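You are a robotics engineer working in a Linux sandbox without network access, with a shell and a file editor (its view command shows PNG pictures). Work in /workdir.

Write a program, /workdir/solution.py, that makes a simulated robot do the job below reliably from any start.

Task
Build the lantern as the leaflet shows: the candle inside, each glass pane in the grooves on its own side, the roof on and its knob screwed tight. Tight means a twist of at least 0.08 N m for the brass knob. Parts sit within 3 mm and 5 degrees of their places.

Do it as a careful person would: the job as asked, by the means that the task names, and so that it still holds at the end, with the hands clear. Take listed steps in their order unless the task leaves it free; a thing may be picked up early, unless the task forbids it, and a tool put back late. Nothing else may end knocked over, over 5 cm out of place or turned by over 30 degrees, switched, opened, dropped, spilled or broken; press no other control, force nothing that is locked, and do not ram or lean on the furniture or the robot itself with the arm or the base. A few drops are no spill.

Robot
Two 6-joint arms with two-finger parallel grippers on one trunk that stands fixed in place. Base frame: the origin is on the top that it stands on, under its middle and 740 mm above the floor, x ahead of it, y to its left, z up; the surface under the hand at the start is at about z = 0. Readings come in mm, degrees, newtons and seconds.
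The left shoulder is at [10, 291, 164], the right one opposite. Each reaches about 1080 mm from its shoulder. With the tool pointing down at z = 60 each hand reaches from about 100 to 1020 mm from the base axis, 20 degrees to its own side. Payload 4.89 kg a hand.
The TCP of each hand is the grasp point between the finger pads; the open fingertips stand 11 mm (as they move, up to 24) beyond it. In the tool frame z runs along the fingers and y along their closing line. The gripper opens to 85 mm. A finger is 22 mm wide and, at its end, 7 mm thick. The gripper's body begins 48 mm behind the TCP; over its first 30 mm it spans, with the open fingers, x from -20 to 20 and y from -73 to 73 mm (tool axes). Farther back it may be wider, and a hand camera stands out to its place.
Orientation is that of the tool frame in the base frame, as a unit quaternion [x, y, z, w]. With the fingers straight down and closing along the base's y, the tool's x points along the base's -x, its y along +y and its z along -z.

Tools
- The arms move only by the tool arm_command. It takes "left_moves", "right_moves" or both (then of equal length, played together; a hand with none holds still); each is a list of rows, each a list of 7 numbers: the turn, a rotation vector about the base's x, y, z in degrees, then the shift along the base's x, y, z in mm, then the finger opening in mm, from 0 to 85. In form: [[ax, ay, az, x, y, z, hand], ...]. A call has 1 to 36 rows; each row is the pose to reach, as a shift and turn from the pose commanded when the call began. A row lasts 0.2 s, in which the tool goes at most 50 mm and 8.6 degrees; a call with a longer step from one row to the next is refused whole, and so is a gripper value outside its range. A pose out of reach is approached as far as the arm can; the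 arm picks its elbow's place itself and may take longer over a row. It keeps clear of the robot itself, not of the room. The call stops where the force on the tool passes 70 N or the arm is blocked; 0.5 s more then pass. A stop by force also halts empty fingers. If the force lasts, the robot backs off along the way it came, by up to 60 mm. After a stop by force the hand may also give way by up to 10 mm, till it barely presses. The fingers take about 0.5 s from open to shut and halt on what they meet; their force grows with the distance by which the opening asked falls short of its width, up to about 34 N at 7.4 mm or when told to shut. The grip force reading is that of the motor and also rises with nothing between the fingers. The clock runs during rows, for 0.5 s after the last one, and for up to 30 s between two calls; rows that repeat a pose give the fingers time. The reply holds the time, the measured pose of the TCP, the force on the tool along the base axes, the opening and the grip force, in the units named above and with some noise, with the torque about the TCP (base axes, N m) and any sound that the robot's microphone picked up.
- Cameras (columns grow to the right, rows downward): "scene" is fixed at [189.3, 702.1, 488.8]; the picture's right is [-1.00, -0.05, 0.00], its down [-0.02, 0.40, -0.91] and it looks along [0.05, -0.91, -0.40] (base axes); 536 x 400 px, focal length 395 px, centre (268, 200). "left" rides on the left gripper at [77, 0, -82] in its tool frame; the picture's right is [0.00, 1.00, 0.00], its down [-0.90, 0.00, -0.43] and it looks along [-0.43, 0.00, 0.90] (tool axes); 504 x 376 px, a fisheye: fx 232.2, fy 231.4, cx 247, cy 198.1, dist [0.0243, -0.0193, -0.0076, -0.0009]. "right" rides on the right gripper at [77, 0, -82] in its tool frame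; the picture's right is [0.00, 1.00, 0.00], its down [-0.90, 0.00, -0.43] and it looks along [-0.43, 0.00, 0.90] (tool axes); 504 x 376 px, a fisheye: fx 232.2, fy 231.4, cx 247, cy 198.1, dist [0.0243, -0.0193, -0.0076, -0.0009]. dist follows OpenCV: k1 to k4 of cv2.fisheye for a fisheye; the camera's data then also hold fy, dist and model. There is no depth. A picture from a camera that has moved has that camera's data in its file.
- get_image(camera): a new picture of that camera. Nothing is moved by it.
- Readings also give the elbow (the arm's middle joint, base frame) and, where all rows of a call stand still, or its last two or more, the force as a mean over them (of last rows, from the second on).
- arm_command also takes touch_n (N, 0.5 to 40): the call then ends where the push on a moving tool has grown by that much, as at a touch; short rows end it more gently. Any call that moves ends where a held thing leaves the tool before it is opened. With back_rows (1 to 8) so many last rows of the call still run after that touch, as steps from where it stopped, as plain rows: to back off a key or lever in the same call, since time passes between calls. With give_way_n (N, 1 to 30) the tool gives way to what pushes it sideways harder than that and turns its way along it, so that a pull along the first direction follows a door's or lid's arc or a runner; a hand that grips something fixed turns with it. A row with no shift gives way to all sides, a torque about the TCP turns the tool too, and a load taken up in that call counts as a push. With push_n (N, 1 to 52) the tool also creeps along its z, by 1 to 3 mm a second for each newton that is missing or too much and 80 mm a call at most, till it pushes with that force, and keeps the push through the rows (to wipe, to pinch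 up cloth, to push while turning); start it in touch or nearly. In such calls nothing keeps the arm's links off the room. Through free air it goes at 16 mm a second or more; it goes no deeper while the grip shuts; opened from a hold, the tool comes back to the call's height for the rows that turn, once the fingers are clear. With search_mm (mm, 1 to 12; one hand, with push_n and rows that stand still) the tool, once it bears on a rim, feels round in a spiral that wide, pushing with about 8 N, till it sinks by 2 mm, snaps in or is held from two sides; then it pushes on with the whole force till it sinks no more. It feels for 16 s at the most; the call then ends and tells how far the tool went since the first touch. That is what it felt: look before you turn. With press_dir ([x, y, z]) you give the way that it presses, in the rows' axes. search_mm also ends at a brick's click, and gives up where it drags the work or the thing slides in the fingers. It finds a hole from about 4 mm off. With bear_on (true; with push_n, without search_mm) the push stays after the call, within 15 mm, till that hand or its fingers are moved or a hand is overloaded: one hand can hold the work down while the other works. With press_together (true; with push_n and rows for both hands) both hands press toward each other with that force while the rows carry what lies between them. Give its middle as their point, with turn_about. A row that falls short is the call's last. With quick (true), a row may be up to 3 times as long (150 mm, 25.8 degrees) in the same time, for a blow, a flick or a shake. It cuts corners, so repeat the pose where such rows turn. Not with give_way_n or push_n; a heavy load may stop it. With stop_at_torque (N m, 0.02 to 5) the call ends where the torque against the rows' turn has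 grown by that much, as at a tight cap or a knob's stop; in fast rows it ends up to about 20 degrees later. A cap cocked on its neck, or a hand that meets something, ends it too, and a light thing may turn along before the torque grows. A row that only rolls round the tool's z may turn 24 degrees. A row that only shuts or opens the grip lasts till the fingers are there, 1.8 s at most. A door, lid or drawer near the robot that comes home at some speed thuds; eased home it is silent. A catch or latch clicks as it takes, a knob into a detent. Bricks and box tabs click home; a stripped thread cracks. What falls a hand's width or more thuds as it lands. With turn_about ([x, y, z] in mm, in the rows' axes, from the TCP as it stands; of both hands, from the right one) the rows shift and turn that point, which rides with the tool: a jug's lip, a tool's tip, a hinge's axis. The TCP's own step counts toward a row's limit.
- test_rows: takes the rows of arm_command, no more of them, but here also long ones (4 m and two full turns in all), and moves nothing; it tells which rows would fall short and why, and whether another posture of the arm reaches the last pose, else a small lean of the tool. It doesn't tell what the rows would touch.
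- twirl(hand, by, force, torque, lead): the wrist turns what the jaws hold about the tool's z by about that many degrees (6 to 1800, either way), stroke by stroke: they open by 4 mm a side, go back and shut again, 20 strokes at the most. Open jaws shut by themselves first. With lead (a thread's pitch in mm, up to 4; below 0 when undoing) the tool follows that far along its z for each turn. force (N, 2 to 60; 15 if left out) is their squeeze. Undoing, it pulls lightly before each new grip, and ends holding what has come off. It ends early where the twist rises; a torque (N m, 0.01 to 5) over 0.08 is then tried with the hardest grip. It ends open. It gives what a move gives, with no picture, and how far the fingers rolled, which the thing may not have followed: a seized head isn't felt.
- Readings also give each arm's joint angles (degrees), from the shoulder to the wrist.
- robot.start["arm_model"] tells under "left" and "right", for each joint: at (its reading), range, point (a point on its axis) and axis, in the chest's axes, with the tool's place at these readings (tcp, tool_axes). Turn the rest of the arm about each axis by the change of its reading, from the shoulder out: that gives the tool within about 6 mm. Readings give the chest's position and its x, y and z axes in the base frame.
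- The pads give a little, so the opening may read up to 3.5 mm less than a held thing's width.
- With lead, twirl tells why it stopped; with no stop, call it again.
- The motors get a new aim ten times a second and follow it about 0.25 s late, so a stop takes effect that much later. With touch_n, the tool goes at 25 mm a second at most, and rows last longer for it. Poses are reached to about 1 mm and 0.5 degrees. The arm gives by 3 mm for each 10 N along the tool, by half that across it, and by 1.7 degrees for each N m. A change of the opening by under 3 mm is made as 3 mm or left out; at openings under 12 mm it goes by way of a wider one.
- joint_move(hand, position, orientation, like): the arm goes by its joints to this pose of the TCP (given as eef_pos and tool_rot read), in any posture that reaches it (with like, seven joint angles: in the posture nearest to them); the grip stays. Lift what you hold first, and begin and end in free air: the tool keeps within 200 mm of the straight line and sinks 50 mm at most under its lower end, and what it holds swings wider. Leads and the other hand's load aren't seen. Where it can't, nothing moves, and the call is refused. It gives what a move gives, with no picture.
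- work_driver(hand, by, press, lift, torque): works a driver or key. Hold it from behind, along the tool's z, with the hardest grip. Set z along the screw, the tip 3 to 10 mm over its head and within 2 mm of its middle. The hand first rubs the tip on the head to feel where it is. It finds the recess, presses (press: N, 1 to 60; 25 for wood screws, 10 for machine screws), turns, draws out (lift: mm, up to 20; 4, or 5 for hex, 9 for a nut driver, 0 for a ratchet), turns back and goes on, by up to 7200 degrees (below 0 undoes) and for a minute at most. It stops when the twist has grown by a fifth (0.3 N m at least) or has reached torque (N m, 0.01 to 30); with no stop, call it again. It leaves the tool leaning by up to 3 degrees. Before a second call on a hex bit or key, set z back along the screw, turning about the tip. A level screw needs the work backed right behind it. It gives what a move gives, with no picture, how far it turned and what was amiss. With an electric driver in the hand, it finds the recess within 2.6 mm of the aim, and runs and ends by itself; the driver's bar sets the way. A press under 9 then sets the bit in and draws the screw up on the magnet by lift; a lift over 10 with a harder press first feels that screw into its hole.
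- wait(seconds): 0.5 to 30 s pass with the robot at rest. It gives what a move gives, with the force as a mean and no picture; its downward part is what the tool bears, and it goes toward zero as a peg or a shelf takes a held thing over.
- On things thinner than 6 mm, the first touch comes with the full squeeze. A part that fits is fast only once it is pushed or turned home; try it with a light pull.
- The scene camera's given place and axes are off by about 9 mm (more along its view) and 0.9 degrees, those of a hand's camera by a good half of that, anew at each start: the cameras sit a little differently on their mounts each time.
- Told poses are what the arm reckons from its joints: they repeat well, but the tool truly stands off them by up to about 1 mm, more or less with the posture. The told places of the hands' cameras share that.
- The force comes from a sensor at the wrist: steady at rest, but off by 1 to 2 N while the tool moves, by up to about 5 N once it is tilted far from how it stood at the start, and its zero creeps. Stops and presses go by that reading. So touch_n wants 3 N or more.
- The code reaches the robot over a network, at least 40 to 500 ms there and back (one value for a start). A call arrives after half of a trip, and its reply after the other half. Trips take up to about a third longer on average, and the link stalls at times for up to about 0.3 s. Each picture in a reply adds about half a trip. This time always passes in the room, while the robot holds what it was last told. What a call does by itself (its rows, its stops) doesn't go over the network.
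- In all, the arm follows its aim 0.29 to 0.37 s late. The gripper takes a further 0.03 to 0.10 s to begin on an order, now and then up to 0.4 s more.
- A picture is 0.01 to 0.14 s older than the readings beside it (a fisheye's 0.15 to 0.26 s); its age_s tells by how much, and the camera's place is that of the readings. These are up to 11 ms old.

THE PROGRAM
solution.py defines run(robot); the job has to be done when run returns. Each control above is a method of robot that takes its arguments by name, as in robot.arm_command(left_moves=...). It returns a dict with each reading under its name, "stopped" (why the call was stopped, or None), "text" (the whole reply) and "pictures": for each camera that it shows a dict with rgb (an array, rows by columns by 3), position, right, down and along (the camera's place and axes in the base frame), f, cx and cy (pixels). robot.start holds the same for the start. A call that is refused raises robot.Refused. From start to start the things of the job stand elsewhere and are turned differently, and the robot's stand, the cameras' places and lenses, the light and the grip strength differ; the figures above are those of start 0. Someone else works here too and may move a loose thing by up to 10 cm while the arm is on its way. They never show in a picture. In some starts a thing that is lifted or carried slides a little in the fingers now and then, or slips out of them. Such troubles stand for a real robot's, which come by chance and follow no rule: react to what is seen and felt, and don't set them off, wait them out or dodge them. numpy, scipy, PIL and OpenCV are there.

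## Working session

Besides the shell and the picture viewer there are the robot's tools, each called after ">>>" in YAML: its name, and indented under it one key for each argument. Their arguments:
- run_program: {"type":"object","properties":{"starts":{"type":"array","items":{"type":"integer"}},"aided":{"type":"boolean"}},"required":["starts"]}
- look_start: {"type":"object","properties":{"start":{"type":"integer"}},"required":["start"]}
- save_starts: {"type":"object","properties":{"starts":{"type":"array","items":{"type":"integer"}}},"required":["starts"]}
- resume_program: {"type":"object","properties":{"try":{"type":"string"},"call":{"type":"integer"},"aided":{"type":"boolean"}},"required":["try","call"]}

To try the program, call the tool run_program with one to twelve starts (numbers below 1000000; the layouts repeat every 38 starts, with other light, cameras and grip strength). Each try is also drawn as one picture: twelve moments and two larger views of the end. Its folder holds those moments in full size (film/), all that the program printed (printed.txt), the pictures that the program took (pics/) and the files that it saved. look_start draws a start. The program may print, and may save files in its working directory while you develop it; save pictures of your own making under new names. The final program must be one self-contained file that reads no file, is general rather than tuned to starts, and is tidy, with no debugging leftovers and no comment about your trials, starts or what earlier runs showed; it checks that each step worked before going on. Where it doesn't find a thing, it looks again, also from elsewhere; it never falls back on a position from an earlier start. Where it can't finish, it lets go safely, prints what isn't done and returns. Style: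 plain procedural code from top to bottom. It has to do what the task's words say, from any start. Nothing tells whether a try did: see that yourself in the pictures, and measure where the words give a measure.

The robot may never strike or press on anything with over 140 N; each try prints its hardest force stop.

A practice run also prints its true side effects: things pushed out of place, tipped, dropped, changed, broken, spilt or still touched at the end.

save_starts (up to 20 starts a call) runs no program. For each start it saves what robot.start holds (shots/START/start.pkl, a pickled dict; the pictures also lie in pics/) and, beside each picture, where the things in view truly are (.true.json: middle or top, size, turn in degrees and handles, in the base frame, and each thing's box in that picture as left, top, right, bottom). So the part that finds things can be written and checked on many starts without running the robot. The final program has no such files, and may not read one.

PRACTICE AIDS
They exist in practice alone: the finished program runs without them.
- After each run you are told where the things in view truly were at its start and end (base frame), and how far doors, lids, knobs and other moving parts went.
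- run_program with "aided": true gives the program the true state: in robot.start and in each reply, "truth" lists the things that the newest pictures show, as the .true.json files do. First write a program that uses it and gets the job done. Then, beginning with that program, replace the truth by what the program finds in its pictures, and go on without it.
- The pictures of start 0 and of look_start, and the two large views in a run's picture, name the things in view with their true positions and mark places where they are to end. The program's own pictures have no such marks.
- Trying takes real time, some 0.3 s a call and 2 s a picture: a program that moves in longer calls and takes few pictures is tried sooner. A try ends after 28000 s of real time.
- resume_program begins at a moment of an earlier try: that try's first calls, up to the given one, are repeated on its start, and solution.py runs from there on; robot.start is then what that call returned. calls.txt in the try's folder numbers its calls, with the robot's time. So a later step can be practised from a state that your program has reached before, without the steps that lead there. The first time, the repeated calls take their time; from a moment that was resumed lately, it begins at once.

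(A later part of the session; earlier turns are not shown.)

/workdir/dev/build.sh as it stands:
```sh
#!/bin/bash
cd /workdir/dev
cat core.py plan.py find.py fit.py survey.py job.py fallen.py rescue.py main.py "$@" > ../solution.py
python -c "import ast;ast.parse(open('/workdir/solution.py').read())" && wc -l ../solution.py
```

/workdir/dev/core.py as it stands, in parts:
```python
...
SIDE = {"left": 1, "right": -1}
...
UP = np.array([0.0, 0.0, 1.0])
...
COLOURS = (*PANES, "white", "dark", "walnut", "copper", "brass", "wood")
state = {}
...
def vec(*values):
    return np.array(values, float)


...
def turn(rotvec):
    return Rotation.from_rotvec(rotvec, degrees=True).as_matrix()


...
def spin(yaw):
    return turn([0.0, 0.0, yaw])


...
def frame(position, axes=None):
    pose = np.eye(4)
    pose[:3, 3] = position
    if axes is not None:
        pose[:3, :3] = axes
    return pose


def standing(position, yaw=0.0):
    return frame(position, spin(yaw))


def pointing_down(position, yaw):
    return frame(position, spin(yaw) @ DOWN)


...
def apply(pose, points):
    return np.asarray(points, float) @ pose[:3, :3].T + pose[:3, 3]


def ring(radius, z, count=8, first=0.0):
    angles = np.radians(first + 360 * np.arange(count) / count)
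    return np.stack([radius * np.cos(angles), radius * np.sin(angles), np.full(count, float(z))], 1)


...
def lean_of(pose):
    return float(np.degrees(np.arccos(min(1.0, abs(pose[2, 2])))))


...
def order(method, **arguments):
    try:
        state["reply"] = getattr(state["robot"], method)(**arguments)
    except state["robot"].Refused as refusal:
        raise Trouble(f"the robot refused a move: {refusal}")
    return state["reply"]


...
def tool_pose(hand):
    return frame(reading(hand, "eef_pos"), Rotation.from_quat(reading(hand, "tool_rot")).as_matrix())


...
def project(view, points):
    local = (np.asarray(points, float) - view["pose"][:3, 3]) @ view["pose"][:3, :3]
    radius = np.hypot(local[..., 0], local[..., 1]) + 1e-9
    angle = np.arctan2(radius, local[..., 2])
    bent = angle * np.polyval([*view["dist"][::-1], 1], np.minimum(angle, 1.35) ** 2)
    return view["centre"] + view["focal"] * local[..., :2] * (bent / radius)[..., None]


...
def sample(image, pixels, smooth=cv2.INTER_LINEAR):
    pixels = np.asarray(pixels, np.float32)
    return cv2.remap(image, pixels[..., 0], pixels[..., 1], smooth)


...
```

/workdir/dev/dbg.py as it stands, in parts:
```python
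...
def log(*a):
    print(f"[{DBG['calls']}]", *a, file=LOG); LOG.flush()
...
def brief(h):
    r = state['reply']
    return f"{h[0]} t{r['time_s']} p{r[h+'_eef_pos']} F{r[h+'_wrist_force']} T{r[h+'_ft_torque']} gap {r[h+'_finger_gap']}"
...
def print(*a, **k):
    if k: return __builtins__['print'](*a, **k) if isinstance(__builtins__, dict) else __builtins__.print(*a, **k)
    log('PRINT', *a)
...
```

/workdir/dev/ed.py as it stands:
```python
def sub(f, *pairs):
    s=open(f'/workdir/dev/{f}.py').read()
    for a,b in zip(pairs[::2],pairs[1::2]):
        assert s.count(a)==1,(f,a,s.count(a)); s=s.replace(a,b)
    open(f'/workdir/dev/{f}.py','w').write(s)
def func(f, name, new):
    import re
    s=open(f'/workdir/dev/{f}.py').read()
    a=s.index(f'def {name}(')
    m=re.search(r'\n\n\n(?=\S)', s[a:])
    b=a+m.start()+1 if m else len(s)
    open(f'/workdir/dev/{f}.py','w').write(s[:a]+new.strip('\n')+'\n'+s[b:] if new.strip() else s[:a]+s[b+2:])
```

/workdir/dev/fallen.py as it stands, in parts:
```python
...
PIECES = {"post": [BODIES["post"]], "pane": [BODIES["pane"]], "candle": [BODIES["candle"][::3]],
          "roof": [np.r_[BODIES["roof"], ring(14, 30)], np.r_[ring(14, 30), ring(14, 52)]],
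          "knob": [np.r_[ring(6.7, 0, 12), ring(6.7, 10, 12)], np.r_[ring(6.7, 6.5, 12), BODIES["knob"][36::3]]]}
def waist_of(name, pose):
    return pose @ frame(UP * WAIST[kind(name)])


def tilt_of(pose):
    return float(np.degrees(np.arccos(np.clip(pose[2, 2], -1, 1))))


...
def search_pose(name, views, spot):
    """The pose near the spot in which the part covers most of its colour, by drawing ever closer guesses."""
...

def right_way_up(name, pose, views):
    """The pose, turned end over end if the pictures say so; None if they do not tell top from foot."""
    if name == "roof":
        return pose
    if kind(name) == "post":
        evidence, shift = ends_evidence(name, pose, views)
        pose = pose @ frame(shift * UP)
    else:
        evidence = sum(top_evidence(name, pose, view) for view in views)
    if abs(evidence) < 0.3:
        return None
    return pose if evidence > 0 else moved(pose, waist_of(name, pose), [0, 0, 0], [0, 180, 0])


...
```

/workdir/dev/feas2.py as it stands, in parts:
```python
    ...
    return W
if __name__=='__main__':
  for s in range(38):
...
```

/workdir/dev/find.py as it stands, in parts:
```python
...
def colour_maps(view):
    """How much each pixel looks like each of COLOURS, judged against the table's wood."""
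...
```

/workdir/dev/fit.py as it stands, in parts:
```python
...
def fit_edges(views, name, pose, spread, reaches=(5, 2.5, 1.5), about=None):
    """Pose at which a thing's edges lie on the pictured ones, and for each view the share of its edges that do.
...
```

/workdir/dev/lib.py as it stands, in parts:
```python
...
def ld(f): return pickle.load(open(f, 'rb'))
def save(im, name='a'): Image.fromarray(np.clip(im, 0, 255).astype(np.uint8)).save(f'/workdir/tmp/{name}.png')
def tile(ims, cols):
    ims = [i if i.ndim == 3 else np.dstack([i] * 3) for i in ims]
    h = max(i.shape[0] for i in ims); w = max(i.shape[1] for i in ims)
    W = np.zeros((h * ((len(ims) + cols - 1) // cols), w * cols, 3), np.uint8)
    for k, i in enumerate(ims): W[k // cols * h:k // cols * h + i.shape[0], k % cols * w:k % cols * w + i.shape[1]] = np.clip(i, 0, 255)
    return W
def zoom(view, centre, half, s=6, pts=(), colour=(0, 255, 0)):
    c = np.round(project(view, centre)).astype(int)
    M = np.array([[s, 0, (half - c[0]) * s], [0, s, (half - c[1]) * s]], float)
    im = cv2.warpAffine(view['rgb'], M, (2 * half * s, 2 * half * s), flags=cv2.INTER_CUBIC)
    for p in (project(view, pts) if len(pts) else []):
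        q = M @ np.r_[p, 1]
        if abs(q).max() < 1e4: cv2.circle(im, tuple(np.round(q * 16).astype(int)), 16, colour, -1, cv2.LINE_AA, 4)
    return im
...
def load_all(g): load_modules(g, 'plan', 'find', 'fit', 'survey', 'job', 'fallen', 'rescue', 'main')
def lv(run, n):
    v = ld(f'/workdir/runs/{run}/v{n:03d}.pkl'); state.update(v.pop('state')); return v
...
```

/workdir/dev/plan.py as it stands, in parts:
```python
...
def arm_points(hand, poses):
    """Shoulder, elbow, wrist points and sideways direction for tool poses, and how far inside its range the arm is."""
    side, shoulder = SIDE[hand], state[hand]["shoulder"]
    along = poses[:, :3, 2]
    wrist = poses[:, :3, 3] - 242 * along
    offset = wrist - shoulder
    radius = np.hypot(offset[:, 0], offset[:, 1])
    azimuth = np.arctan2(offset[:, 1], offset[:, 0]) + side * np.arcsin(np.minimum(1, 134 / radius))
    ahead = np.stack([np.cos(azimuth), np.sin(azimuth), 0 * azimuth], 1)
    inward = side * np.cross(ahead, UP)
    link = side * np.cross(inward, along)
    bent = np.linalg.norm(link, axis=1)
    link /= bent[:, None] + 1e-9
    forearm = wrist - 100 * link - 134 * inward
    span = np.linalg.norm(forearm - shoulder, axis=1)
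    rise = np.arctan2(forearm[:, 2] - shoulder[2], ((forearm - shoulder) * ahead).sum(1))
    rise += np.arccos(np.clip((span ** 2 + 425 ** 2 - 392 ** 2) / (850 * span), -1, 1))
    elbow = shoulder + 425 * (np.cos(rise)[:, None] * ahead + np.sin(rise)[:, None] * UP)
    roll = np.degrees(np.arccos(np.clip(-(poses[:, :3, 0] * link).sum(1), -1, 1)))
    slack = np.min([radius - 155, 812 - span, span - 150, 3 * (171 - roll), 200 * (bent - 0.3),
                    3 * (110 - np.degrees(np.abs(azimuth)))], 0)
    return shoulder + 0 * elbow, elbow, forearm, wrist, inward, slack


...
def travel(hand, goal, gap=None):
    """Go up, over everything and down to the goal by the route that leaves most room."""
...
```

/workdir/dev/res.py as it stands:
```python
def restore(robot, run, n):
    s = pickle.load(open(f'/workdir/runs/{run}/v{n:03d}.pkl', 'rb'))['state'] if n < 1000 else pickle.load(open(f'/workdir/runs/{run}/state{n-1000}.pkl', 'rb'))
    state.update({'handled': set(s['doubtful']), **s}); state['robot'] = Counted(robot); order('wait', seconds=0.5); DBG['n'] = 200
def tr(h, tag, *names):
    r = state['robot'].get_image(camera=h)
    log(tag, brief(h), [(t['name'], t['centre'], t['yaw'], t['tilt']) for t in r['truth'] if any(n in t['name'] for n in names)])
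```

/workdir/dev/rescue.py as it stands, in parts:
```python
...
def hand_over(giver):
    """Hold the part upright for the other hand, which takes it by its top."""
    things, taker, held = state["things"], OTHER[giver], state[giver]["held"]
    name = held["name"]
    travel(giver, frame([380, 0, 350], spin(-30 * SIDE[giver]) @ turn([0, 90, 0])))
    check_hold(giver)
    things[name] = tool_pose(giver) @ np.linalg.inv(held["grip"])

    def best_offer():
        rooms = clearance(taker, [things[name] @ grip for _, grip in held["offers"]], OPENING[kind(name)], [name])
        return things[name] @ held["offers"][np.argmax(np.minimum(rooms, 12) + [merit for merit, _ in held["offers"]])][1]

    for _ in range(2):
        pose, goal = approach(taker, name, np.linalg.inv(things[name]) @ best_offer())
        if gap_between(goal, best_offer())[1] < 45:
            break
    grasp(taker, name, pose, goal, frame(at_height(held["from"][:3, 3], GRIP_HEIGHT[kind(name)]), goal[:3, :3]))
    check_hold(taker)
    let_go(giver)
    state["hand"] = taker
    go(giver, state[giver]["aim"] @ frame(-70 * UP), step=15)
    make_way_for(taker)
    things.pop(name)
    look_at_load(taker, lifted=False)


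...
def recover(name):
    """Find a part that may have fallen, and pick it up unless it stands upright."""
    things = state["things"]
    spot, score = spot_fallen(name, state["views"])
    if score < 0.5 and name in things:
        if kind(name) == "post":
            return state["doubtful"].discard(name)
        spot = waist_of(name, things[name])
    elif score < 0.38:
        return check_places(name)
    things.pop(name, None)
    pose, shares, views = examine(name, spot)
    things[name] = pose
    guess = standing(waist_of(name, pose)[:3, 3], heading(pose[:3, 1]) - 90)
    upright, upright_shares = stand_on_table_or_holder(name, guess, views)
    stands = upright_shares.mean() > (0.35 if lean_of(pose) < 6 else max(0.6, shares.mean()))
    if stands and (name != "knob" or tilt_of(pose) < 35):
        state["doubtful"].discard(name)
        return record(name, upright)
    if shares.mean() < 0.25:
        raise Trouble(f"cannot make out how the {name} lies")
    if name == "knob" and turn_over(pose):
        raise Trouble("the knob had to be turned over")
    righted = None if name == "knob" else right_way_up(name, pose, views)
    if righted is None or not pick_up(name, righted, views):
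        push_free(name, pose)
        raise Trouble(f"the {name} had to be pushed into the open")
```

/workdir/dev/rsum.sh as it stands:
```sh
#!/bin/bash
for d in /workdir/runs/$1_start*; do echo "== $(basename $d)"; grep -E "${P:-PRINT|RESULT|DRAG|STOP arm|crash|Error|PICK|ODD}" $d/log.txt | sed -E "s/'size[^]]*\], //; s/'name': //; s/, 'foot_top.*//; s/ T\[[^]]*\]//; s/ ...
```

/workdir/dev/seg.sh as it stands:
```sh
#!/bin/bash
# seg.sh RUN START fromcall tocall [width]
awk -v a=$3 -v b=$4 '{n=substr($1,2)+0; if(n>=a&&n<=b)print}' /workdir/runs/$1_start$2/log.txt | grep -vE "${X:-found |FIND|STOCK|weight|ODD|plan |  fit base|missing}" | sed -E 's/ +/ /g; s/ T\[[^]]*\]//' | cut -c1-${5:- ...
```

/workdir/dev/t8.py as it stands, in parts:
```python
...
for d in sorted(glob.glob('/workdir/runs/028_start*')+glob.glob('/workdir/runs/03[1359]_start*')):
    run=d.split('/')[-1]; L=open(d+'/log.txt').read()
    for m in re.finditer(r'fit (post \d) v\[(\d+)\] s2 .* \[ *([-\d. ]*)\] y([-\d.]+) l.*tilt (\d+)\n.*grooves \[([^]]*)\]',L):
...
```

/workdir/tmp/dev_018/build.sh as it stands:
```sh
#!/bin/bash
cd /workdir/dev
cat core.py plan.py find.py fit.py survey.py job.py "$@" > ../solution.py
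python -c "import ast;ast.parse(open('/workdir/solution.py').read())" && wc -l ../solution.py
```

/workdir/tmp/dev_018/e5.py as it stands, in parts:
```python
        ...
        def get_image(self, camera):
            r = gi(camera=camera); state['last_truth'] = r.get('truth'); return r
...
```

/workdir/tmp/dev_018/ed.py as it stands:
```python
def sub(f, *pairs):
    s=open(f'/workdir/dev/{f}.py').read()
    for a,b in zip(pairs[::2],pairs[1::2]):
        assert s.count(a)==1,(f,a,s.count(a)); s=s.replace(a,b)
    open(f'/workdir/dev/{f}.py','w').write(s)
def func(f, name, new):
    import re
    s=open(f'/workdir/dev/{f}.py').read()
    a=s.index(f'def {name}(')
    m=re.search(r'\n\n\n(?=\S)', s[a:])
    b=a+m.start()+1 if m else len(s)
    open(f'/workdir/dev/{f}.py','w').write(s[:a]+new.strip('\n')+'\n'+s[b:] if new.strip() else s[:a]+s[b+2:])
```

```bash
cd /workdir; P="PRINT|RESULT|DRAG|STOP arm|crash|Error|TURN|set down|turned|ODD" W=130 dev/rsum.sh 042 13
```

```text
== 042_start1
[102]   ODD {brass knob, centre: [319.0, -39.0, 13.0], yaw: 170.0, tilt: 90
[146] TURN tilt 85.8
[146]   turned False l t276.1 p[321.1, -79.5, 60.5] F[0.0, 0.0, 0.9] gap 85.2
[146] DRAG knob
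[154] knob: the knob had to be pushed into the open
[171]   ODD {brass knob, centre: [283.0, -9.0, 13.0], yaw: -165.0, tilt: 90
[213] TURN tilt 91.1
[219]   set down l t439.4 p[285.5, -16.6, 27.8] F[0.7, -0.8, -0.3] gap 25.7 lean 28 to [440.   173.93  23.75] y-90.00 l[ -0.   -46
[224]   turned True l t452.7 p[440.3, 173.8, 64.4] F[-1.0, 2.8, 0.2] gap 42.7
[224] knob: the knob had to be turned over
[285] TURN tilt 156.3
[292]   set down r t597.2 p[445.7, 157.7, 30.9] F[0.8, 0.0, 0.7] gap 25.9 lean 28 to [380.    63.93  23.75] y-90.00 l[ -0.   -46.9
[297]   turned True r t612.0 p[380.1, 63.4, 63.4] F[0.4, 0.0, -0.2] gap 42.7
== 042_start15
[78] END crash Traceback (most recent call last):
== 042_start20
[104]   ODD {brass knob, centre: [491.0, -148.0, 13.0], yaw: 138.0, tilt: 180
[146] TURN tilt 176.4
[152]   set down l t313.3 p[488.7, -144.5, 30.0] F[1.4, 1.1, 1.7] gap 25.8 lean 14 to [260.   146.07  23.75] y90.00 l[ 0.   46.93]
[157]   turned True l t327.1 p[259.4, 146.3, 64.6] F[-3.6, 0.4, -1.0] gap 42.9
[157] knob: the knob had to be turned over
[174]   ODD {brass knob, centre: [260.0, 148.0, 13.0], yaw: -123.0, tilt: 59
[219] TURN tilt 60.2
[226]   set down r t477.3 p[259.8, 155.8, 28.0] F[-0.8, -0.6, 0.0] gap 25.5 lean 28 to [260.    70.94  28.38] y90.00 l[ 0.   30.54
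[231]   turned True r t490.1 p[259.9, 70.9, 68.1] F[1.0, 0.8, -0.6] gap 42.9
[231] knob: the knob had to be turned over
[291] TURN tilt 153.2
[296]   set down l t625.4 p[266.1, 85.2, 31.7] F[-0.8, 0.6, -0.1] gap 25.5 lean 28 to [250.15 150.15  23.75] y45.00 l[33.19 33.19]
[301]   turned True l t638.9 p[250.6, 150.7, 64.0] F[0.0, 2.2, 1.7] gap 43.3
== 042_start4
[102]   ODD {brass knob, centre: [264.0, -153.0, 13.0], yaw: -78.0, tilt: 90
[146] TURN tilt 94.0
[155]   set down l t292.0 p[268.8, -153.6, 29.8] F[0.0, -0.3, 0.2] gap 26.0 lean 14 to [339.53  70.    27.4 ] y180.00 l[35.27  0. 
[160]   turned True l t304.0 p[340.0, 70.0, 70.0] F[0.0, 0.8, -0.5] gap 42.9
[160] knob: the knob had to be turned over
[177]   ODD {brass knob, centre: [355.0, 71.0, 13.0], yaw: -91.0, tilt: 59
[221] TURN tilt 63.0
[230]   set down l t437.6 p[363.0, 71.0, 27.9] F[-0.3, -0.4, -1.2] gap 26.0 lean 28 to [340.25  70.    27.93] y-0.00 l[32.86  0.  
[235]   turned True l t449.8 p[340.1, 69.9, 68.7] F[1.0, 0.7, -0.1] gap 42.9
[235] knob: the knob had to be turned over
[297] TURN tilt 154.2
[304]   set down r t598.0 p[358.4, 66.4, 29.1] F[0.2, -0.1, -0.1] gap 25.5 lean 28 to [ 260.   -326.07   23.75] y-90.00 l[ -0.   -
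[309]   turned True r t612.7 p[259.1, -326.2, 63.3] F[1.2, -1.2, -0.6] gap 42.9
== 042_start6
[102]   ODD {brass knob, centre: [237.0, 3.0, 35.0], yaw: -43.0, tilt: 90
[147] TURN tilt 99.1
[153]   set down l t309.5 p[243.7, 7.4, 52.9] F[2.7, -0.9, 5.3] gap 25.9 lean 28 to [380.   326.07  23.75] y90.00 l[ 0.   46.93]
[158]   turned True l t323.6 p[380.3, 326.6, 66.5] F[-1.2, 1.1, -1.8] gap 43.2
[158] knob: the knob had to be turned over
[219] TURN tilt 154.6
[225]   set down l t461.4 p[388.1, 344.4, 30.0] F[0.6, 0.1, 1.0] gap 25.9 lean 28 to [ 309.53 -140.     27.4 ] y180.00 l[35.27  0.
[230]   turned True l t474.9 p[310.0, -140.3, 68.9] F[-1.8, -0.3, 0.1] gap 42.8
[230] knob: the knob had to be turned over
[247]   ODD {brass knob, centre: [324.0, -146.0, 13.0], yaw: -55.0, tilt: 59
[291] TURN tilt 65.8
[300]   set down l t621.5 p[316.5, -148.4, 27.9] F[-1.3, 0.2, 0.3] gap 25.6 lean 28 to [420.42 160.    27.43] y180.00 l[-35.13   0
[305]   turned True l t634.8 p[420.5, 160.1, 68.3] F[0.2, 0.9, -0.4] gap 42.8
== 042_start8
[102]   ODD {brass knob, centre: [364.0, -43.0, 13.0], yaw: -165.0, tilt: 59
[147] TURN tilt 64.7
[152]   set down l t302.5 p[366.0, -39.5, 29.7] F[1.3, 1.3, 0.7] gap 25.5 lean 14 to [370.7   30.7   24.77] y45.00 l[31.36 31.36]
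[157]   turned True l t315.1 p[370.6, 31.0, 67.5] F[-1.7, -5.0, 1.3] gap 42.6
[157] knob: the knob had to be turned over
[218] TURN tilt 156.0
[223]   set down l t455.1 p[386.8, 37.1, 30.4] F[0.1, 0.3, 0.5] gap 25.8 lean 28 to [430.15   0.15  23.75] y45.00 l[33.19 33.19]
[228]   turned True l t470.5 p[429.9, 0.6, 63.4] F[-1.3, -5.7, 1.3] gap 42.9
[228] knob: the knob had to be turned over
[245]   ODD {brass knob, centre: [445.0, 6.0, 13.0], yaw: -46.0, tilt: 90
[289] TURN tilt 87.7
[295]   set down l t615.4 p[440.5, 0.2, 29.1] F[-1.9, -3.6, 0.5] gap 25.5 lean 28 to [389.85 -40.15  23.75] y-135.00 l[-33.19 -33.
[300]   turned True l t628.5 p[389.4, -40.2, 63.9] F[4.3, 5.3, -0.5] gap 42.9
```

```bash
cd /workdir/dev; grep -h "search knob" ../runs/042_start*/log.txt | awk -F'[][]' '{print $4, $7, $9}' | awk 'NF>=11' | sed -E 's/ +/ /g' | head -3; grep -A8 "END crash" ../runs/042_start15/log.txt | tail -2; tail -1 ../runs/042_start15/log.txt;  tail -2 ../runs/042_start15/log.txt
cat > kn.py <<'EOF'
from lib import *
import re,os
load_all(globals())
def cases():
    C=[]
    for d in sorted(glob.glob('/workdir/runs/04[0-9]_start*')):
        for l in open(d+'/log.txt'):
            m=re.search(r'search knob \[([\d, ]+)\]',l)
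            if m and len(eval(m[1]))>3: C.append((os.path.basename(d),eval(m[1])))
    return C
if __name__=='__main__':
  ims=[]
  for run,ns in cases():
    V=[lv(run,n) for n in ns]; t=[t for v in V for t in v['truth'] if 'knob' in t['name']][-1]
    if t['tilt']<5 and len(ims)<14:
        p=search_pose('knob',V,standing(vec(*t['centre'][:2],15)))
        for v in V[-2:]:
            c=np.array(t['centre']); h=int(232*26/np.linalg.norm(v['pose'][:3,3]-c))
            m=(colour_maps(v)[...,COLOURS.index('brass')]*255).astype(np.uint8)
            ims.append(cv2.resize(zoom(v,c,h,8),(220,220))); ims.append(cv2.resize(zoom({**v,'rgb':np.dstack([m]*3)},c,h,8,apply(standing(c-13*UP),np.concatenate(PIECES['knob'])),(255,0,0)),(220,220)))
  save(tile(ims[:12],6))
EOF
python kn.py
```

```text
30, 31, 32 tilt 156.8 | err yaw 0.0 tilt 90
30, 31, 32, 33, 34, 35 tilt 86.1 | err yaw 0.0 tilt 90
44, 45, 46 tilt 162.2 | err yaw 0.0 tilt 90
    pose, goal = approach(hand, name, grip)
                 ~~~~~~~~^^^^^^^^^^^^^^^^^^

<run_path>.Trouble: the knob is not where it was
Traceback (most recent call last):
  File "/workdir/dev/kn.py", line 13, in <module>
    for run,ns in cases():
                  ~~~~~^^
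  File "/workdir/dev/kn.py", line 9, in cases
    if m and len(eval(m[1]))>3: C.append((os.path.basename(d),eval(m[1])))
             ~~~^^^^^^^^^^^^
TypeError: object of type 'int' has no len()
```

View /workdir/tmp/a.png

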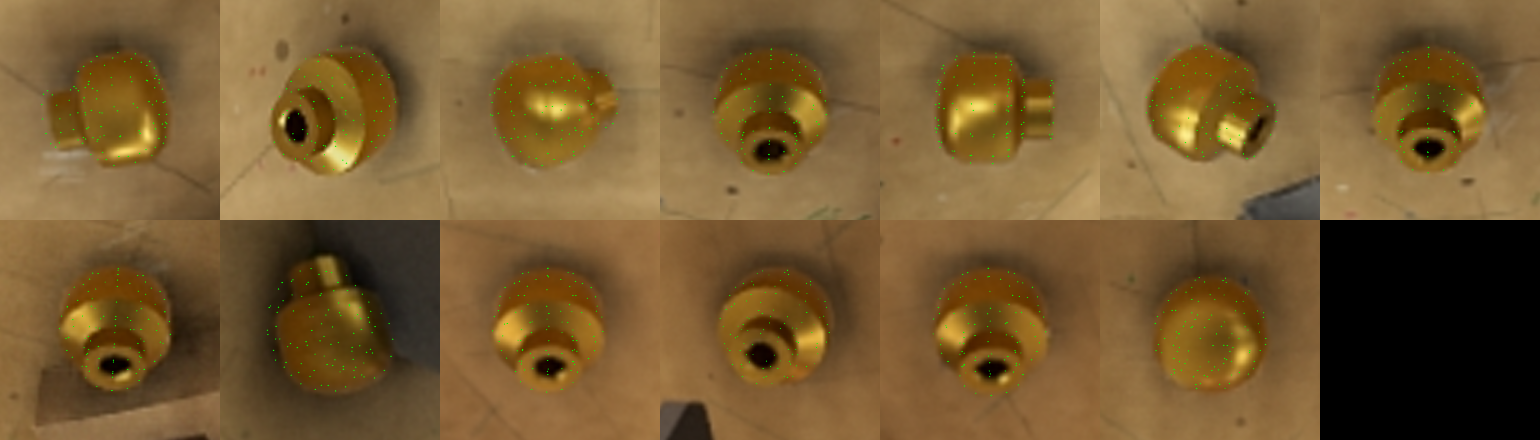

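```bash
cd /workdir/dev; sed -i "s/if m and len(eval(m\[1\]))>3/if m and m[1].count(',')>2/" kn.py; python kn.py
```

```text
(no output)
```

View /workdir/tmp/a.png

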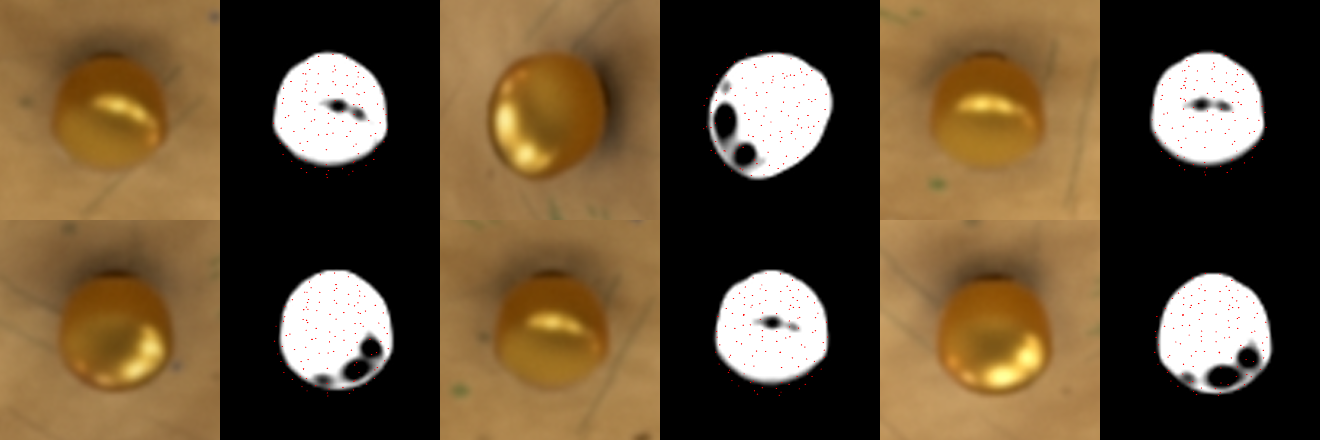

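```bash
cd /workdir/dev; cat > /tmp/e.py <<'EOF'
import sys; sys.path.insert(0,'/workdir/dev')
from ed import *
sub('fallen','''def right_way_up(''','''def hole_depth(pose, view):
    """How much darker than its rim the middle of a standing knob is from above, as it is with the thread up."""
    top = standing(waist_of("knob", pose)[:3, 3])
    light = np.log(view["rgb"].astype(np.float32).mean(2) + 10)
    middle, rim = sample(light, project(view, apply(top, [ring(1.5, 15), ring(5.5, 15)])))
    return np.median(rim) - np.median(middle)


def right_way_up(''')
EOF
python /tmp/e.py; cat > /tmp/a.py <<'EOF'
from kn import *
import collections
for run,ns in cases():
    V=[lv(run,n) for n in ns]; T=[t for v in V for t in v['truth'] if 'knob' in t['name']]
    t=T[-1]
    p=search_pose('knob',V,standing(vec(*t['centre'][:2],t['centre'][2]+2)))
    p,q=fit_edges(V,'knob',p,(3,3,3,5,5,0),(4,2.5,1.5),waist_of('knob',p))
    print(t['tilt'],round(tilt_of(p)),f"q{q.mean():.2f}", np.round(np.median([hole_depth(p,v) for v in V]),2) if lean_of(p)<45 else '')
EOF
PYTHONPATH=.:$PYTHONPATH python /tmp/a.py | sort -n | paste -sd'|'
```

```text
0 147 q0.26 0.0|0 151 q0.69 -0.03|0 152 q0.72 0.01|0 153 q0.61 -0.03|0 153 q0.65 -0.03|0 154 q0.70 -0.01|0 154 q0.70 -0.05|0 154 q0.73 0.0|0 154 q0.74 -0.03|0 155 q0.68 -0.02|0 155 q0.69 -0.02|0 156 q0.74 -0.03|0 156 q0.76 0.0|0 157 q0.67 0.01|0 157 q0.70 0.04|0 158 q0.71 -0.01|0 159 q0.69 -0.02|59 59 q0.73 |59 61 q0.66 |59 61 q0.70 |59 64 q0.63 |59 65 q0.34 |59 65 q0.74 |90 100 q0.50 |90 83 q0.63 |90 85 q0.69 |90 85 q0.70 |90 86 q0.64 |90 87 q0.58 |90 90 q0.57 |90 91 q0.62 |90 91 q0.66 |90 93 q0.63 |90 93 q0.69 |90 94 q0.63 |90 94 q0.65 |90 94 q0.69 |90 94 q0.71 |90 94 q0.71 |90 95 q0.67 |90 96 q0.66 |90 97 q0.65 |127 123 q0.67 |180 173 q0.65 1.06|180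 173 q0.69 1.03|180 174 q0.55 1.06|180 175 q0.63 1.11|180 175 q0.67 0.9|180 176 q0.62 1.35|180 176 q0.64 1.15|180 177 q0.53 0.79|180 177 q0.73 1.2|180 177 q0.74 1.26|180 178 q0.64 1.12|180 178 q0.69 1.3
```

```bash
cd /workdir/dev; cat > /tmp/e.py <<'EOF'
import sys; sys.path.insert(0,'/workdir/dev')
from ed import *
sub('rescue','''    stands = upright_shares.mean() > (0.35 if lean_of(pose) < 6 else max(0.6, shares.mean()))
    if stands and (name != "knob" or tilt_of(pose) < 35):
''','''    if name == "knob":
        least = 0.35 if lean_of(pose) < 42 and np.median([hole_depth(pose, view) for view in views]) < 0.4 else np.inf
    else:
        least = 0.35 if lean_of(pose) < 6 else max(0.6, shares.mean())
    if upright_shares.mean() > least:
''')
EOF
python /tmp/e.py; cd ..
X="found |FIND|STOCK|weight|plan |  fit base|missing|  fit " dev/seg.sh 039 3 760 1000 200 | sed -E "s/'size[^]]*\], //; s/'name': //; s/'//g" | head -60
```

```text
[766] ODD {glass pane, centre: [223.0, 167.0, 50.0], yaw: -32.0, tilt: 23, foot_top_z: [0.0, 100.0]}
[766] SPOT red [208. 160. 50.] yaw 170 score 0.37
[766] PRINT At the red: the red is not to be seen
[785] ODD {glass pane, centre: [223.0, 167.0, 50.0], yaw: -32.0, tilt: 23, foot_top_z: [0.0, 100.0]}
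[803] ODD {glass pane, centre: [223.0, 167.0, 50.0], yaw: -32.0, tilt: 23, foot_top_z: [0.0, 100.0]}
[803] SPOT red [228. 140. 50.] yaw 140 score 0.40
[815] search red [162, 163, 164] [222.6 162.2 52. ] tilt 18.7 | err [-0.4 -4.8 2. ] yaw -1.6 tilt 23
[823] search red [162, 163, 164, 165, 166] [224.1 165.9 52.8] tilt 157.9 | err [ 1.1 -1.1 2.8] yaw -1.4 tilt 23
[823] top [-0.49 -0.38 0. -0.8 -0.64]
[823] PICK red tilt 23.3
[823] picked False l t1469.5 p[76.6, 201.5, 95.5] F[0.9, -1.3, 1.6] gap 85.3
[823] DRAG red
[831] dragged r t1507.5 p[249.8, 183.8, 75.0] F[-0.9, 0.2, -0.7] gap 0.0
[831] PRINT At the red: the red had to be pushed into the open
[848] ODD {glass pane, centre: [194.0, 208.0, 12.0], yaw: -4.0, tilt: 78, foot_top_z: [0.0, 25.0]}
[866] ODD {glass pane, centre: [194.0, 208.0, 12.0], yaw: -4.0, tilt: 78, foot_top_z: [0.0, 25.0]}
[866] SPOT red [196. 212. 14.] yaw 0 score 0.84
[880] search red [175, 176, 177] [192.1 208.3 14.8] tilt 76.0 | err [-1.9 0.3 2.8] yaw -0.2 tilt 78
[888] search red [175, 176, 177, 178, 179] [192.7 209.1 15.3] tilt 77.2 | err [-1.3 1.1 3.3] yaw -0.4 tilt 78
[888] top [0.86 0.86 0.86 0.86 0.81]
[888] PICK red tilt 78.4
[896] picked True r t1639.1 p[193.4, 209.7, 48.2] F[-0.3, -0.5, -0.5] gap 82.1
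[896] HAND OVER r t1639.1 p[193.4, 209.7, 48.2] F[-0.3, -0.5, -0.5] gap 82.1 [ 0. 4.89 54. ] y-90.00 l[ 0. -57.3]
[898] PRINT At the red: the right arm stopped: it fell short
[920] ODD {glass pane, centre: [194.0, 208.0, 12.0], yaw: -5.0, tilt: 78, foot_top_z: [0.0, 25.0]}
[938] ODD {glass pane, centre: [194.0, 208.0, 12.0], yaw: -5.0, tilt: 78, foot_top_z: [0.0, 25.0]}
[938] SPOT red [196. 188. 14.] yaw 0 score 0.81
[952] search red [189, 190, 191] [192.2 208.9 14.4] tilt 76.5 | err [-1.8 0.9 2.4] yaw 0.3 tilt 78
[960] search red [189, 190, 191, 192, 193] [192.5 209.4 15.6] tilt 76.1 | err [-1.5 1.4 3.6] yaw 0.4 tilt 78
[960] top [0.86 0.86 0.86 0.86 0.81]
[960] PICK red tilt 77.7
[974] picked True r t1797.9 p[193.9, 210.2, 47.8] F[-0.1, 0.4, -1.4] gap 82.1
[974] HAND OVER r t1797.9 p[193.9, 210.2, 47.8] F[-0.1, 0.4, -1.4] gap 82.1 [ 0. 5.49 54. ] y-90.00 l[ 0. -57.3]
[976] PRINT At the red: the right arm stopped: it fell short
[998] ODD {glass pane, centre: [195.0, 208.0, 12.0], yaw: -4.0, tilt: 78, foot_top_z: [0.0, 25.0]}
```

```bash
cd /workdir/dev; cat > /tmp/a.py <<'EOF'
from lib import *
load_all(globals())
def joints(hand,poses):
    poses=np.array(poses); side=SIDE[hand]
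    sh,el,fo,wr,inw,slack=arm_points(hand,poses)
    ahead=side*np.cross(UP,inw); link=(wr-134*inw-fo)/100; f=fo-el
    dep=np.degrees(np.arctan2(-f[:,2],(f*ahead).sum(1))); ele=np.degrees(np.arctan2(link[:,2],(link*ahead).sum(1)))
    j6=np.degrees(np.arccos((poses[:,:3,2]*inw).sum(1)))
    roll=np.degrees(np.arctan2((poses[:,:3,1]*link).sum(1),-(poses[:,:3,0]*link).sum(1)))
    return np.c_[poses[:,:3,3],90+dep+ele,j6,roll,slack]
state.update(ld('/workdir/runs/039_start3/state896.pkl'))
def go(hand,*p,**k): print(np.round(joints(hand,p))[::2])
travel('right', frame([380, 0, 350], spin(30) @ turn([0, 90, 0])))
EOF
PYTHONPATH=.:$PYTHONPATH python /tmp/a.py; sed -n '896,900p' ../runs/039_start3/calls.txt; X=zzz ./seg.sh 039 3 897 899 200
```

```text
[[194. 210. 216.  89.  94. 162.  27.]]
[[200. 202. 221.  86.  96. 158.  40.]
 [214. 187. 230.  80. 100. 150.  63.]
 [227. 172. 240.  76. 106. 143.  84.]
 [240. 157. 250.  74. 113. 136. 104.]
 [254. 142. 259.  75. 120. 130. 114.]
 [267. 127. 269.  78. 127. 123.  99.]
 [280. 112. 278.  84. 135. 116.  81.]
 [293.  97. 288.  95. 143. 105.  62.]
 [307.  82. 297. 113. 149.  90.  42.]
 [320.  67. 307. 141. 153.  68.  30.]
 [333.  52. 316. 175. 152.  42.  34.]
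 [347.  37. 326. 202. 144.  20.  57.]
 [360.  22. 336. 220. 131.   7.  90.]
 [373.   7. 345. 233. 115.   1. 122.]
 [380.   0. 350. 238. 105.   0. 133.]]
896 1639.1 s arm_command
897 1641.0 s arm_command
898 1645.4 s arm_command
899 1647.0 s wait
900 1648.1 s arm_command
[898] PRINT At the red: the right arm stopped: it fell short
[898] STOCK r t1645.4 p[309.8, 79.4, 299.4] F[0.5, -1.2, -2.1] gap 82.1 red
```

```bash
cd /workdir; X="found |FIND|weight|plan |  fit base|missing|search|SPOT|  top|shows|peck|ends|grooves" dev/seg.sh 039 12 860 1500 190 | sed -E "s/'size[^]]*\], //; s/'name': //; s/'//g; s/, foot_top.*//" | grep -vE "fit (post|red)" | uniq -f1 | head -70
```

```text
[870] ODD {glass pane, centre: [301.0, 79.0, 2.0], yaw: -64.0, tilt: 90
[890] fit yellow v[170, 171, 172, 173, 174] s3 q[0.61 0.66 0.59 0.71 0.74] d[-0.47 -0.63 0.16] r[ 1.3 0.33 -1.05] [252.88 54.77 1.34] y116.00 l[51.5 25.11] | err [ 0.4 -0.6 -0.7] yaw -0.0 ti
[890] PICK yellow tilt 89.9
[890] picked False l t1703.6 p[317.4, 42.0, 60.0] F[0.1, -0.8, 0.1] gap 85.2
[890] DRAG yellow
[898] dragged r t1735.0 p[301.0, 115.2, 74.7] F[1.6, -0.5, -0.2] gap 0.0
[898] PRINT At the yellow: the yellow had to be pushed into the open
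[898] STOCK r t1735.0 p[301.0, 115.2, 74.7] F[1.6, -0.5, -0.2] gap 0.0 None
[915] ODD {glass pane, centre: [301.0, 59.0, 2.0], yaw: -65.0, tilt: 90
[953] fit yellow v[183, 184, 185, 186, 187] s3 q[0.62 0.46 0.65 0.75 0.77] d[-0.08 -1.45 0.2 ] r[-0.29 -0.14 0.03] [251.82 35.95 1.3 ] y114.80 l[52.01 24.03] | err [-0.2 -0.4 -1. ] yaw -0.2 
[953] PICK yellow tilt 89.7
[958] fit yellow v[188] s2 q[0.58] d[ 0.55 -0.19 0.2 ] r[-0.02 0.05 0. ] [349.91 80.66 1.31] y-65.16 l[-51.99 -24.07] | err [-0.1 -1. -0.7] yaw -0.2 tilt 90
[962] picked True l t1869.2 p[300.9, 57.8, 41.5] F[0.3, -1.5, -0.8] gap 82.0
[962] HAND OVER l t1869.2 p[300.9, 57.8, 41.5] F[0.3, -1.5, -0.8] gap 82.0 [-0. 11.68 54. ] y-90.00 l[ 0. -57.3]
[964] STOP arm_command stopped in row 14 (left hand): the held thing left the tool; the commanded pose is now the measured one
[964] EXTRA arm_command {heard: thud}
[964] PRINT At the yellow: the left arm stopped: stopped in row 14 (left hand): the held thing left the tool; the commanded pose is now the measured one
[964] STOCK l t1874.7 p[335.8, 31.5, 276.1] F[-2.0, -0.6, -0.2] gap 0.0 yellow
[982] ODD {glass pane, centre: [351.0, -2.0, 2.0], yaw: 0.0, tilt: 90
[1022] fit yellow v[197, 198, 199, 200, 201] s3 q[0.41 0.68 0.72 0.52 0.67] d[-0.25 -2.07 -0.82] r[-0.44 -0.12 -0.62] [350.82 51.9 -0.05] y-0.18 l[ -0.18 -57.29] | err [-0.4 -0.1 -1.6] yaw -
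[1022] PICK yellow tilt 89.5
[1026] fit yellow v[202] s2 q[0.66] d[ 0.41 -0.21 1.04] r[-0.05 -0.08 0. ] [351.23 50.86 1.29] y-0.26 l[ -0.26 -57.3 ] | err [-0. -1.1 -0.7] yaw -0.3 tilt 90
[1036] picked True l t2023.8 p[351.5, -3.4, 41.5] F[0.3, -0.7, -1.2] gap 82.0
[1036] HAND OVER l t2023.8 p[351.5, -3.4, 41.5] F[0.3, -0.7, -1.2] gap 82.0 [-0. 11.57 54. ] y-90.00 l[ 0. -57.3]
[1038] STOP arm_command stopped in row 19 (left hand): the held thing left the tool; the commanded pose is now the measured one
[1038] EXTRA arm_command {heard: thud}
[1038] PRINT At the yellow: the left arm stopped: stopped in row 19 (left hand): the held thing left the tool; the commanded pose is now the measured one
[1038] STOCK l t2030.4 p[377.5, 0.1, 338.0] F[-0.6, -0.5, -0.1] gap 0.0 yellow
[1056] ODD {glass pane, centre: [416.0, -89.0, 24.0], yaw: -23.0, tilt: 90
[1096] fit yellow v[211, 212, 213, 214, 215] s3 q[0.43 0.54 0.66 0.59 0.42] d[-1.16 -3.84 -1.47] r[-1.24 0.46 -0.52] [ 394.28 -139.63 22.85] y156.71 l[22.66 52.62] | err [-0.4 -1. -2. ] yaw 
[1096] PICK yellow tilt 89.1
[1100] fit yellow v[216] s2 q[0.74] d[ 0.8 -0.05 -0.15] r[ 0.07 -0.19 0. ] [437.8 -40.64 21.2 ] y-23.49 l[-22.84 -52.54] | err [ 0.3 -1.2 -2.1] yaw -0.5 tilt 90
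[1105] picked True l t2167.0 p[416.6, -90.5, 62.7] F[0.5, -1.0, -1.7] gap 82.0
[1105] HAND OVER l t2167.0 p[416.6, -90.5, 62.7] F[0.5, -1.0, -1.7] gap 82.0 [-0. 12.56 54. ] y-90.00 l[ 0. -57.3]
[1111] fit yellow v[217] s2 q[0.66] d[0.68 1.32 0. ] r[-0.52 -0. -0.6 ] [389.3 -5. 296.24] y59.07 l[-0.73 0.17] | err [0.6 0.2 2.2] yaw 0.1 tilt 1
[1115] fit yellow v[217, 218] s2 q[0.57 0.48] d[-0.07 -0.1 0. ] r[ 0.44 -0. -0.35] [389.35 -5.12 296.24] y58.72 l[-0.35 -0.05] | err [ 0. -0.2 2.2] yaw -0.3 tilt 1
[1126] fit yellow v[219] s0 q[0.47] d[0. 0.07 0. ] r[ 0.09 -0. -0.3 ] [388.64 -5.02 295.94] y58.35 l[ 0.13 -0.34] | err [-0.2 0.7 1.9] yaw -0.6 tilt 0
[1126] handed r t2204.0 p[389.3, -4.7, 389.1] F[1.7, 0.2, 0.1] gap 2.8
[1126] PUT right grip [ 0.99 0.08 93.16] y-179.70 l[-0.05 -0.09]
[1130] fit yellow v[220] s0 q[0.45] d[-0. 0.22 -0. ] r[-0.11 -0. -0.06] [ 196.05 -122.57 159.34] y-82.03 l[-0.06 0.02] | err [-0. 0.5 0.3] yaw -0.0 tilt 0
[1134] fit yellow v[221] s0 q[0.35] d[ 0. -0.14 0. ] r[-0.2 -0. 0.36] [217.67 -60.23 163.15] y-81.65 l[0.11 0.26] | err [0.8 0. 0.1] yaw 0.4 tilt 0
[1151] RESULT yellow True 4
[1151] TAKE green cpu 592
[1155] fit green v[223] s2 q[0.98] d[0. 0.03 0. ] r[ 0.02 -0. -0.01] [183.22 268.94 6.09] y115.68 l[3.3 1.64] | err [-0.7 -0.5 -0. ] yaw -0.3 tilt 3
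[1159] fit green v[223, 224] s4 q[0.99 0.86] d[-0.08 -0.48 0. ] r[-0.28 0. 0.04] [183.68 269.07 6.06] y115.72 l[3.04 1.51] | err [-0.4 -0.5 -0. ] yaw -0.3 tilt 3
[1159] fit green v[223, 224] s4 q[0.99 0.86] d[-0.09 -4.44 0. ] r[-0.26 0. 0.05] [183.65 269.04 6.07] y115.73 l[3.07 1.53] | err [-0.5 -0.5 -0. ] yaw -0.3 tilt 3
[1159] fit green v[223, 224] s4 q[0.99 0.86] d[-0.1 3.47 0. ] r[-0.32 0. 0.03] [183.74 269.07 6.06] y115.71 l[3.01 1.5 ] | err [-0.4 -0.5 -0. ] yaw -0.3 tilt 3
[1159] fit green v[223, 224] s4 q[0.99 0.87] d[-0.14 -0.46 -0. ] r[-0.28 0. -5.92] [183.68 269.06 6.06] y115.76 l[3.05 1.5 ] | err [-0.4 -0.5 -0. ] yaw -0.2 tilt 3
[1159] fit green v[223, 224] s4 q[0.99 0.85] d[-0.02 -0.49 0. ] r[-0.29 0. 6. ] [183.69 269.08 6.06] y115.68 l[3.03 1.52] | err [-0.5 -0.5 -0. ] yaw -0.3 tilt 3
[1159] fit green v[223, 224] s2 q[0.99 0.87] d[-0.04 -0.04 0. ] r[-0.03 -0. -0.03] [183.73 269.04 6.06] y115.73 l[3.03 1.49] | err [-0.4 -0.6 -0. ] yaw -0.3 tilt 3
[1165] fit green v[225] s0 q[0.87] d[ 0. 0.33 -0. ] r[-0.02 -0. -0.15] [187.71 270.8 5.93] y115.31 l[0.13 0.19] | err [-0.2 -0. -0.1] yaw 0.3 tilt 0
[1169] EXTRA arm_command {heard: thud}
[1169] DROPPED green [211.63 1.86 256. ] y-64.27 l[-0. 0.]
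[1169] STOCK r t2285.6 p[211.2, 1.5, 255.7] F[2.2, 0.1, 0.2] gap 16.8 None
[1186] ODD {glass pane, centre: [204.0, 126.0, 15.0], yaw: 29.0, tilt: 91
[1224] fit green v[234, 235, 236, 237, 238] s3 q[0.85 0.87 0.91 0.71 0.95] d[ 0.54 -0.26 0.44] r[1.17 0.23 0.11] [178.84 174.09 13.9 ] y28.41 l[ 27.02 -50.52] | err [ 0.3 0.5 -0.3] yaw -0.6 
[1224] PICK green tilt 90.8
[1224] picked False l t2395.1 p[166.0, 108.3, 59.8] F[1.0, -1.1, -0.1] gap 85.2
[1224] DRAG green
[1230] dragged l t2425.1 p[209.1, 129.9, 95.1] F[0.1, -0.8, -1.4] gap 0.0
[1230] PRINT At the green: the green had to be pushed into the open
[1230] STOCK l t2425.1 p[209.1, 129.9, 95.1] F[0.1, -0.8, -1.4] gap 0.0 None
[1247] ODD {glass pane, centre: [184.0, 116.0, 2.0], yaw: 26.0, tilt: 90
[1287] fit green v[247, 248, 249, 250, 251] s3 q[0.75 0.96 0.97 0.75 0.94] d[ 1.37 -1.74 0.53] r[ 0.24 -0.38 -2.78] [160.88 163.8 2.63] y25.67 l[ 24.8 -51.64] | err [ 0.3 -0.9 -0.2] yaw -0.3
[1287] PICK green tilt 89.1
[1287] picked False l t2541.3 p[147.7, 97.7, 59.5] F[0.6, -0.8, -0.7] gap 85.2
[1287] DRAG green
[1293] dragged l t2565.8 p[200.8, 85.5, 75.0] F[1.1, -0.8, -1.0] gap 0.0
[1293] PRINT At the green: the green had to be pushed into the open
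[1293] STOCK l t2565.8 p[200.8, 85.5, 75.0] F[1.1, -0.8, -1.0] gap 0.0 None
```

```bash
cd /workdir; cat > /tmp/e.py <<'EOF'
import sys; sys.path.insert(0,'/workdir/dev')
from ed import *
sub('plan','200 * (bent - 0.3)','200 * (bent - 0.55)')
sub('rescue','''    travel(giver, frame([380, 0, 350], spin(-30 * SIDE[giver]) @ turn([0, 90, 0])))
''','''    travel(giver, pointing_down([380, 0, 350], -30 * SIDE[giver]))
    go(giver, state[giver]["aim"] @ frame([0, 0, 0], turn([0, -90, 0])))
''')
EOF
python /tmp/e.py; cat > dev/x.py <<'EOF'
def rel(h,tag):
    order('wait',seconds=0.5); r=state['robot'].get_image(camera=h); P=tool_pose(h)
    t=min([t for t in r['truth'] if 'glass pane' in t['name']],key=lambda t:np.linalg.norm(t['centre']-P[:3,3]))
    log(tag,np.round(apply(np.linalg.inv(P),t['centre']),1),t['tilt'],f'tool {lean_of(P):.0f}',brief(h),state['reply'][h+'_gripper_force'])
def run(robot):
    try:
        restore(robot,'039_start12',1962); h='left'; rel(h,'lifted')
        travel(h, pointing_down([380, 0, 350], -30)); rel(h,'up')
        for k in range(6):
            go(h, state[h]["aim"] @ frame([0, 0, 0], turn([0, -15, 0]))); rel(h,k)
        order('wait',seconds=20); rel(h,'later')
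    except Exception: log('END crash',traceback.format_exc())
EOF
dev/build.sh dbg.py res.py x.py
```

```text
1925 ../solution.py
```

>>> resume_program:
  try: "039_start12"
  call: 962
  aided: true

```text
start 12: the program ran to its end; ended at 1876 s after 5 calls; force stops 0; side effects: lantern yellow was dropped, not set down; lantern red was dropped, not set down; picture: runs/043_start12/film.png
truly, at the start (base frame, mm): lantern base middle [188.0, -64.0, 15.0], turned -82.0 degrees; grooved post middle [438.0, -78.0, 71.0], turned 76.0 degrees; grooved post middle [427.0, -124.0, 71.0], turned 166.0 degrees; grooved post middle [416.0, -171.0, 71.0], turned 76.0 degrees; grooved post middle [405.0, -218.0, 71.0], turned 166.0 degrees; battery candle middle [114.0, -190.0, 17.0], turned -109.0 degrees; glass pane middle [234.0, 167.0, 60.0], turned -65.0 degrees; glass pane middle [389.0, 178.0, 60.0], turned -73.0 degrees; glass pane middle [185.0, 270.0, 60.0], turned -65.0 degrees; glass pane middle [425.0, 70.0, 60.0], turned -73.0 degrees; copper roof middle [272.0, -325.0, 32.0], turned 102.0 degrees; brass knob middle [85.0, -127.0, 13.0], turned -151.0 degrees; post holder middle [421.0, -148.0, 11.0], turned -104.0 degrees; lantern leaflet middle [637.0, 47.0, 133.0], turned -101.0 degrees; pane holder middle [407.0, 124.0, 10.0], turned -73.0 degrees
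truly, at the end (base frame, mm): lantern base middle [187.0, -64.0, 15.0], turned -82.0 degrees; grooved post middle [149.0, -115.0, 69.0], turned 8.0 degrees; grooved post middle [225.0, -13.0, 69.0], turned -172.0 degrees; grooved post middle [238.0, -102.0, 69.0], turned 98.0 degrees; grooved post middle [136.0, -26.0, 69.0], turned -82.0 degrees; battery candle middle [187.0, -64.0, 39.0], turned 42.0 degrees; glass pane middle [194.0, -108.0, 76.0], turned 8.0 degrees; glass pane middle [344.0, 28.0, 2.0], turned 9.0 degrees; glass pane middle [187.0, 271.0, 60.0], turned -64.0 degrees; glass pane middle [425.0, 70.0, 60.0], turned -73.0 degrees; copper roof middle [272.0, -325.0, 32.0], turned 102.0 degrees; brass knob middle [85.0, -127.0, 13.0], turned -151.0 degrees; pane holder middle [406.0, 124.0, 10.0], turned -73.0 degrees; post holder middle [421.0, -148.0, 11.0], turned -103.0 degrees; lantern leaflet middle [637.0, 47.0, 133.0], turned -101.0 degrees; pane holder middle [210.0, 219.0, 10.0], turned -64.0 degrees
```

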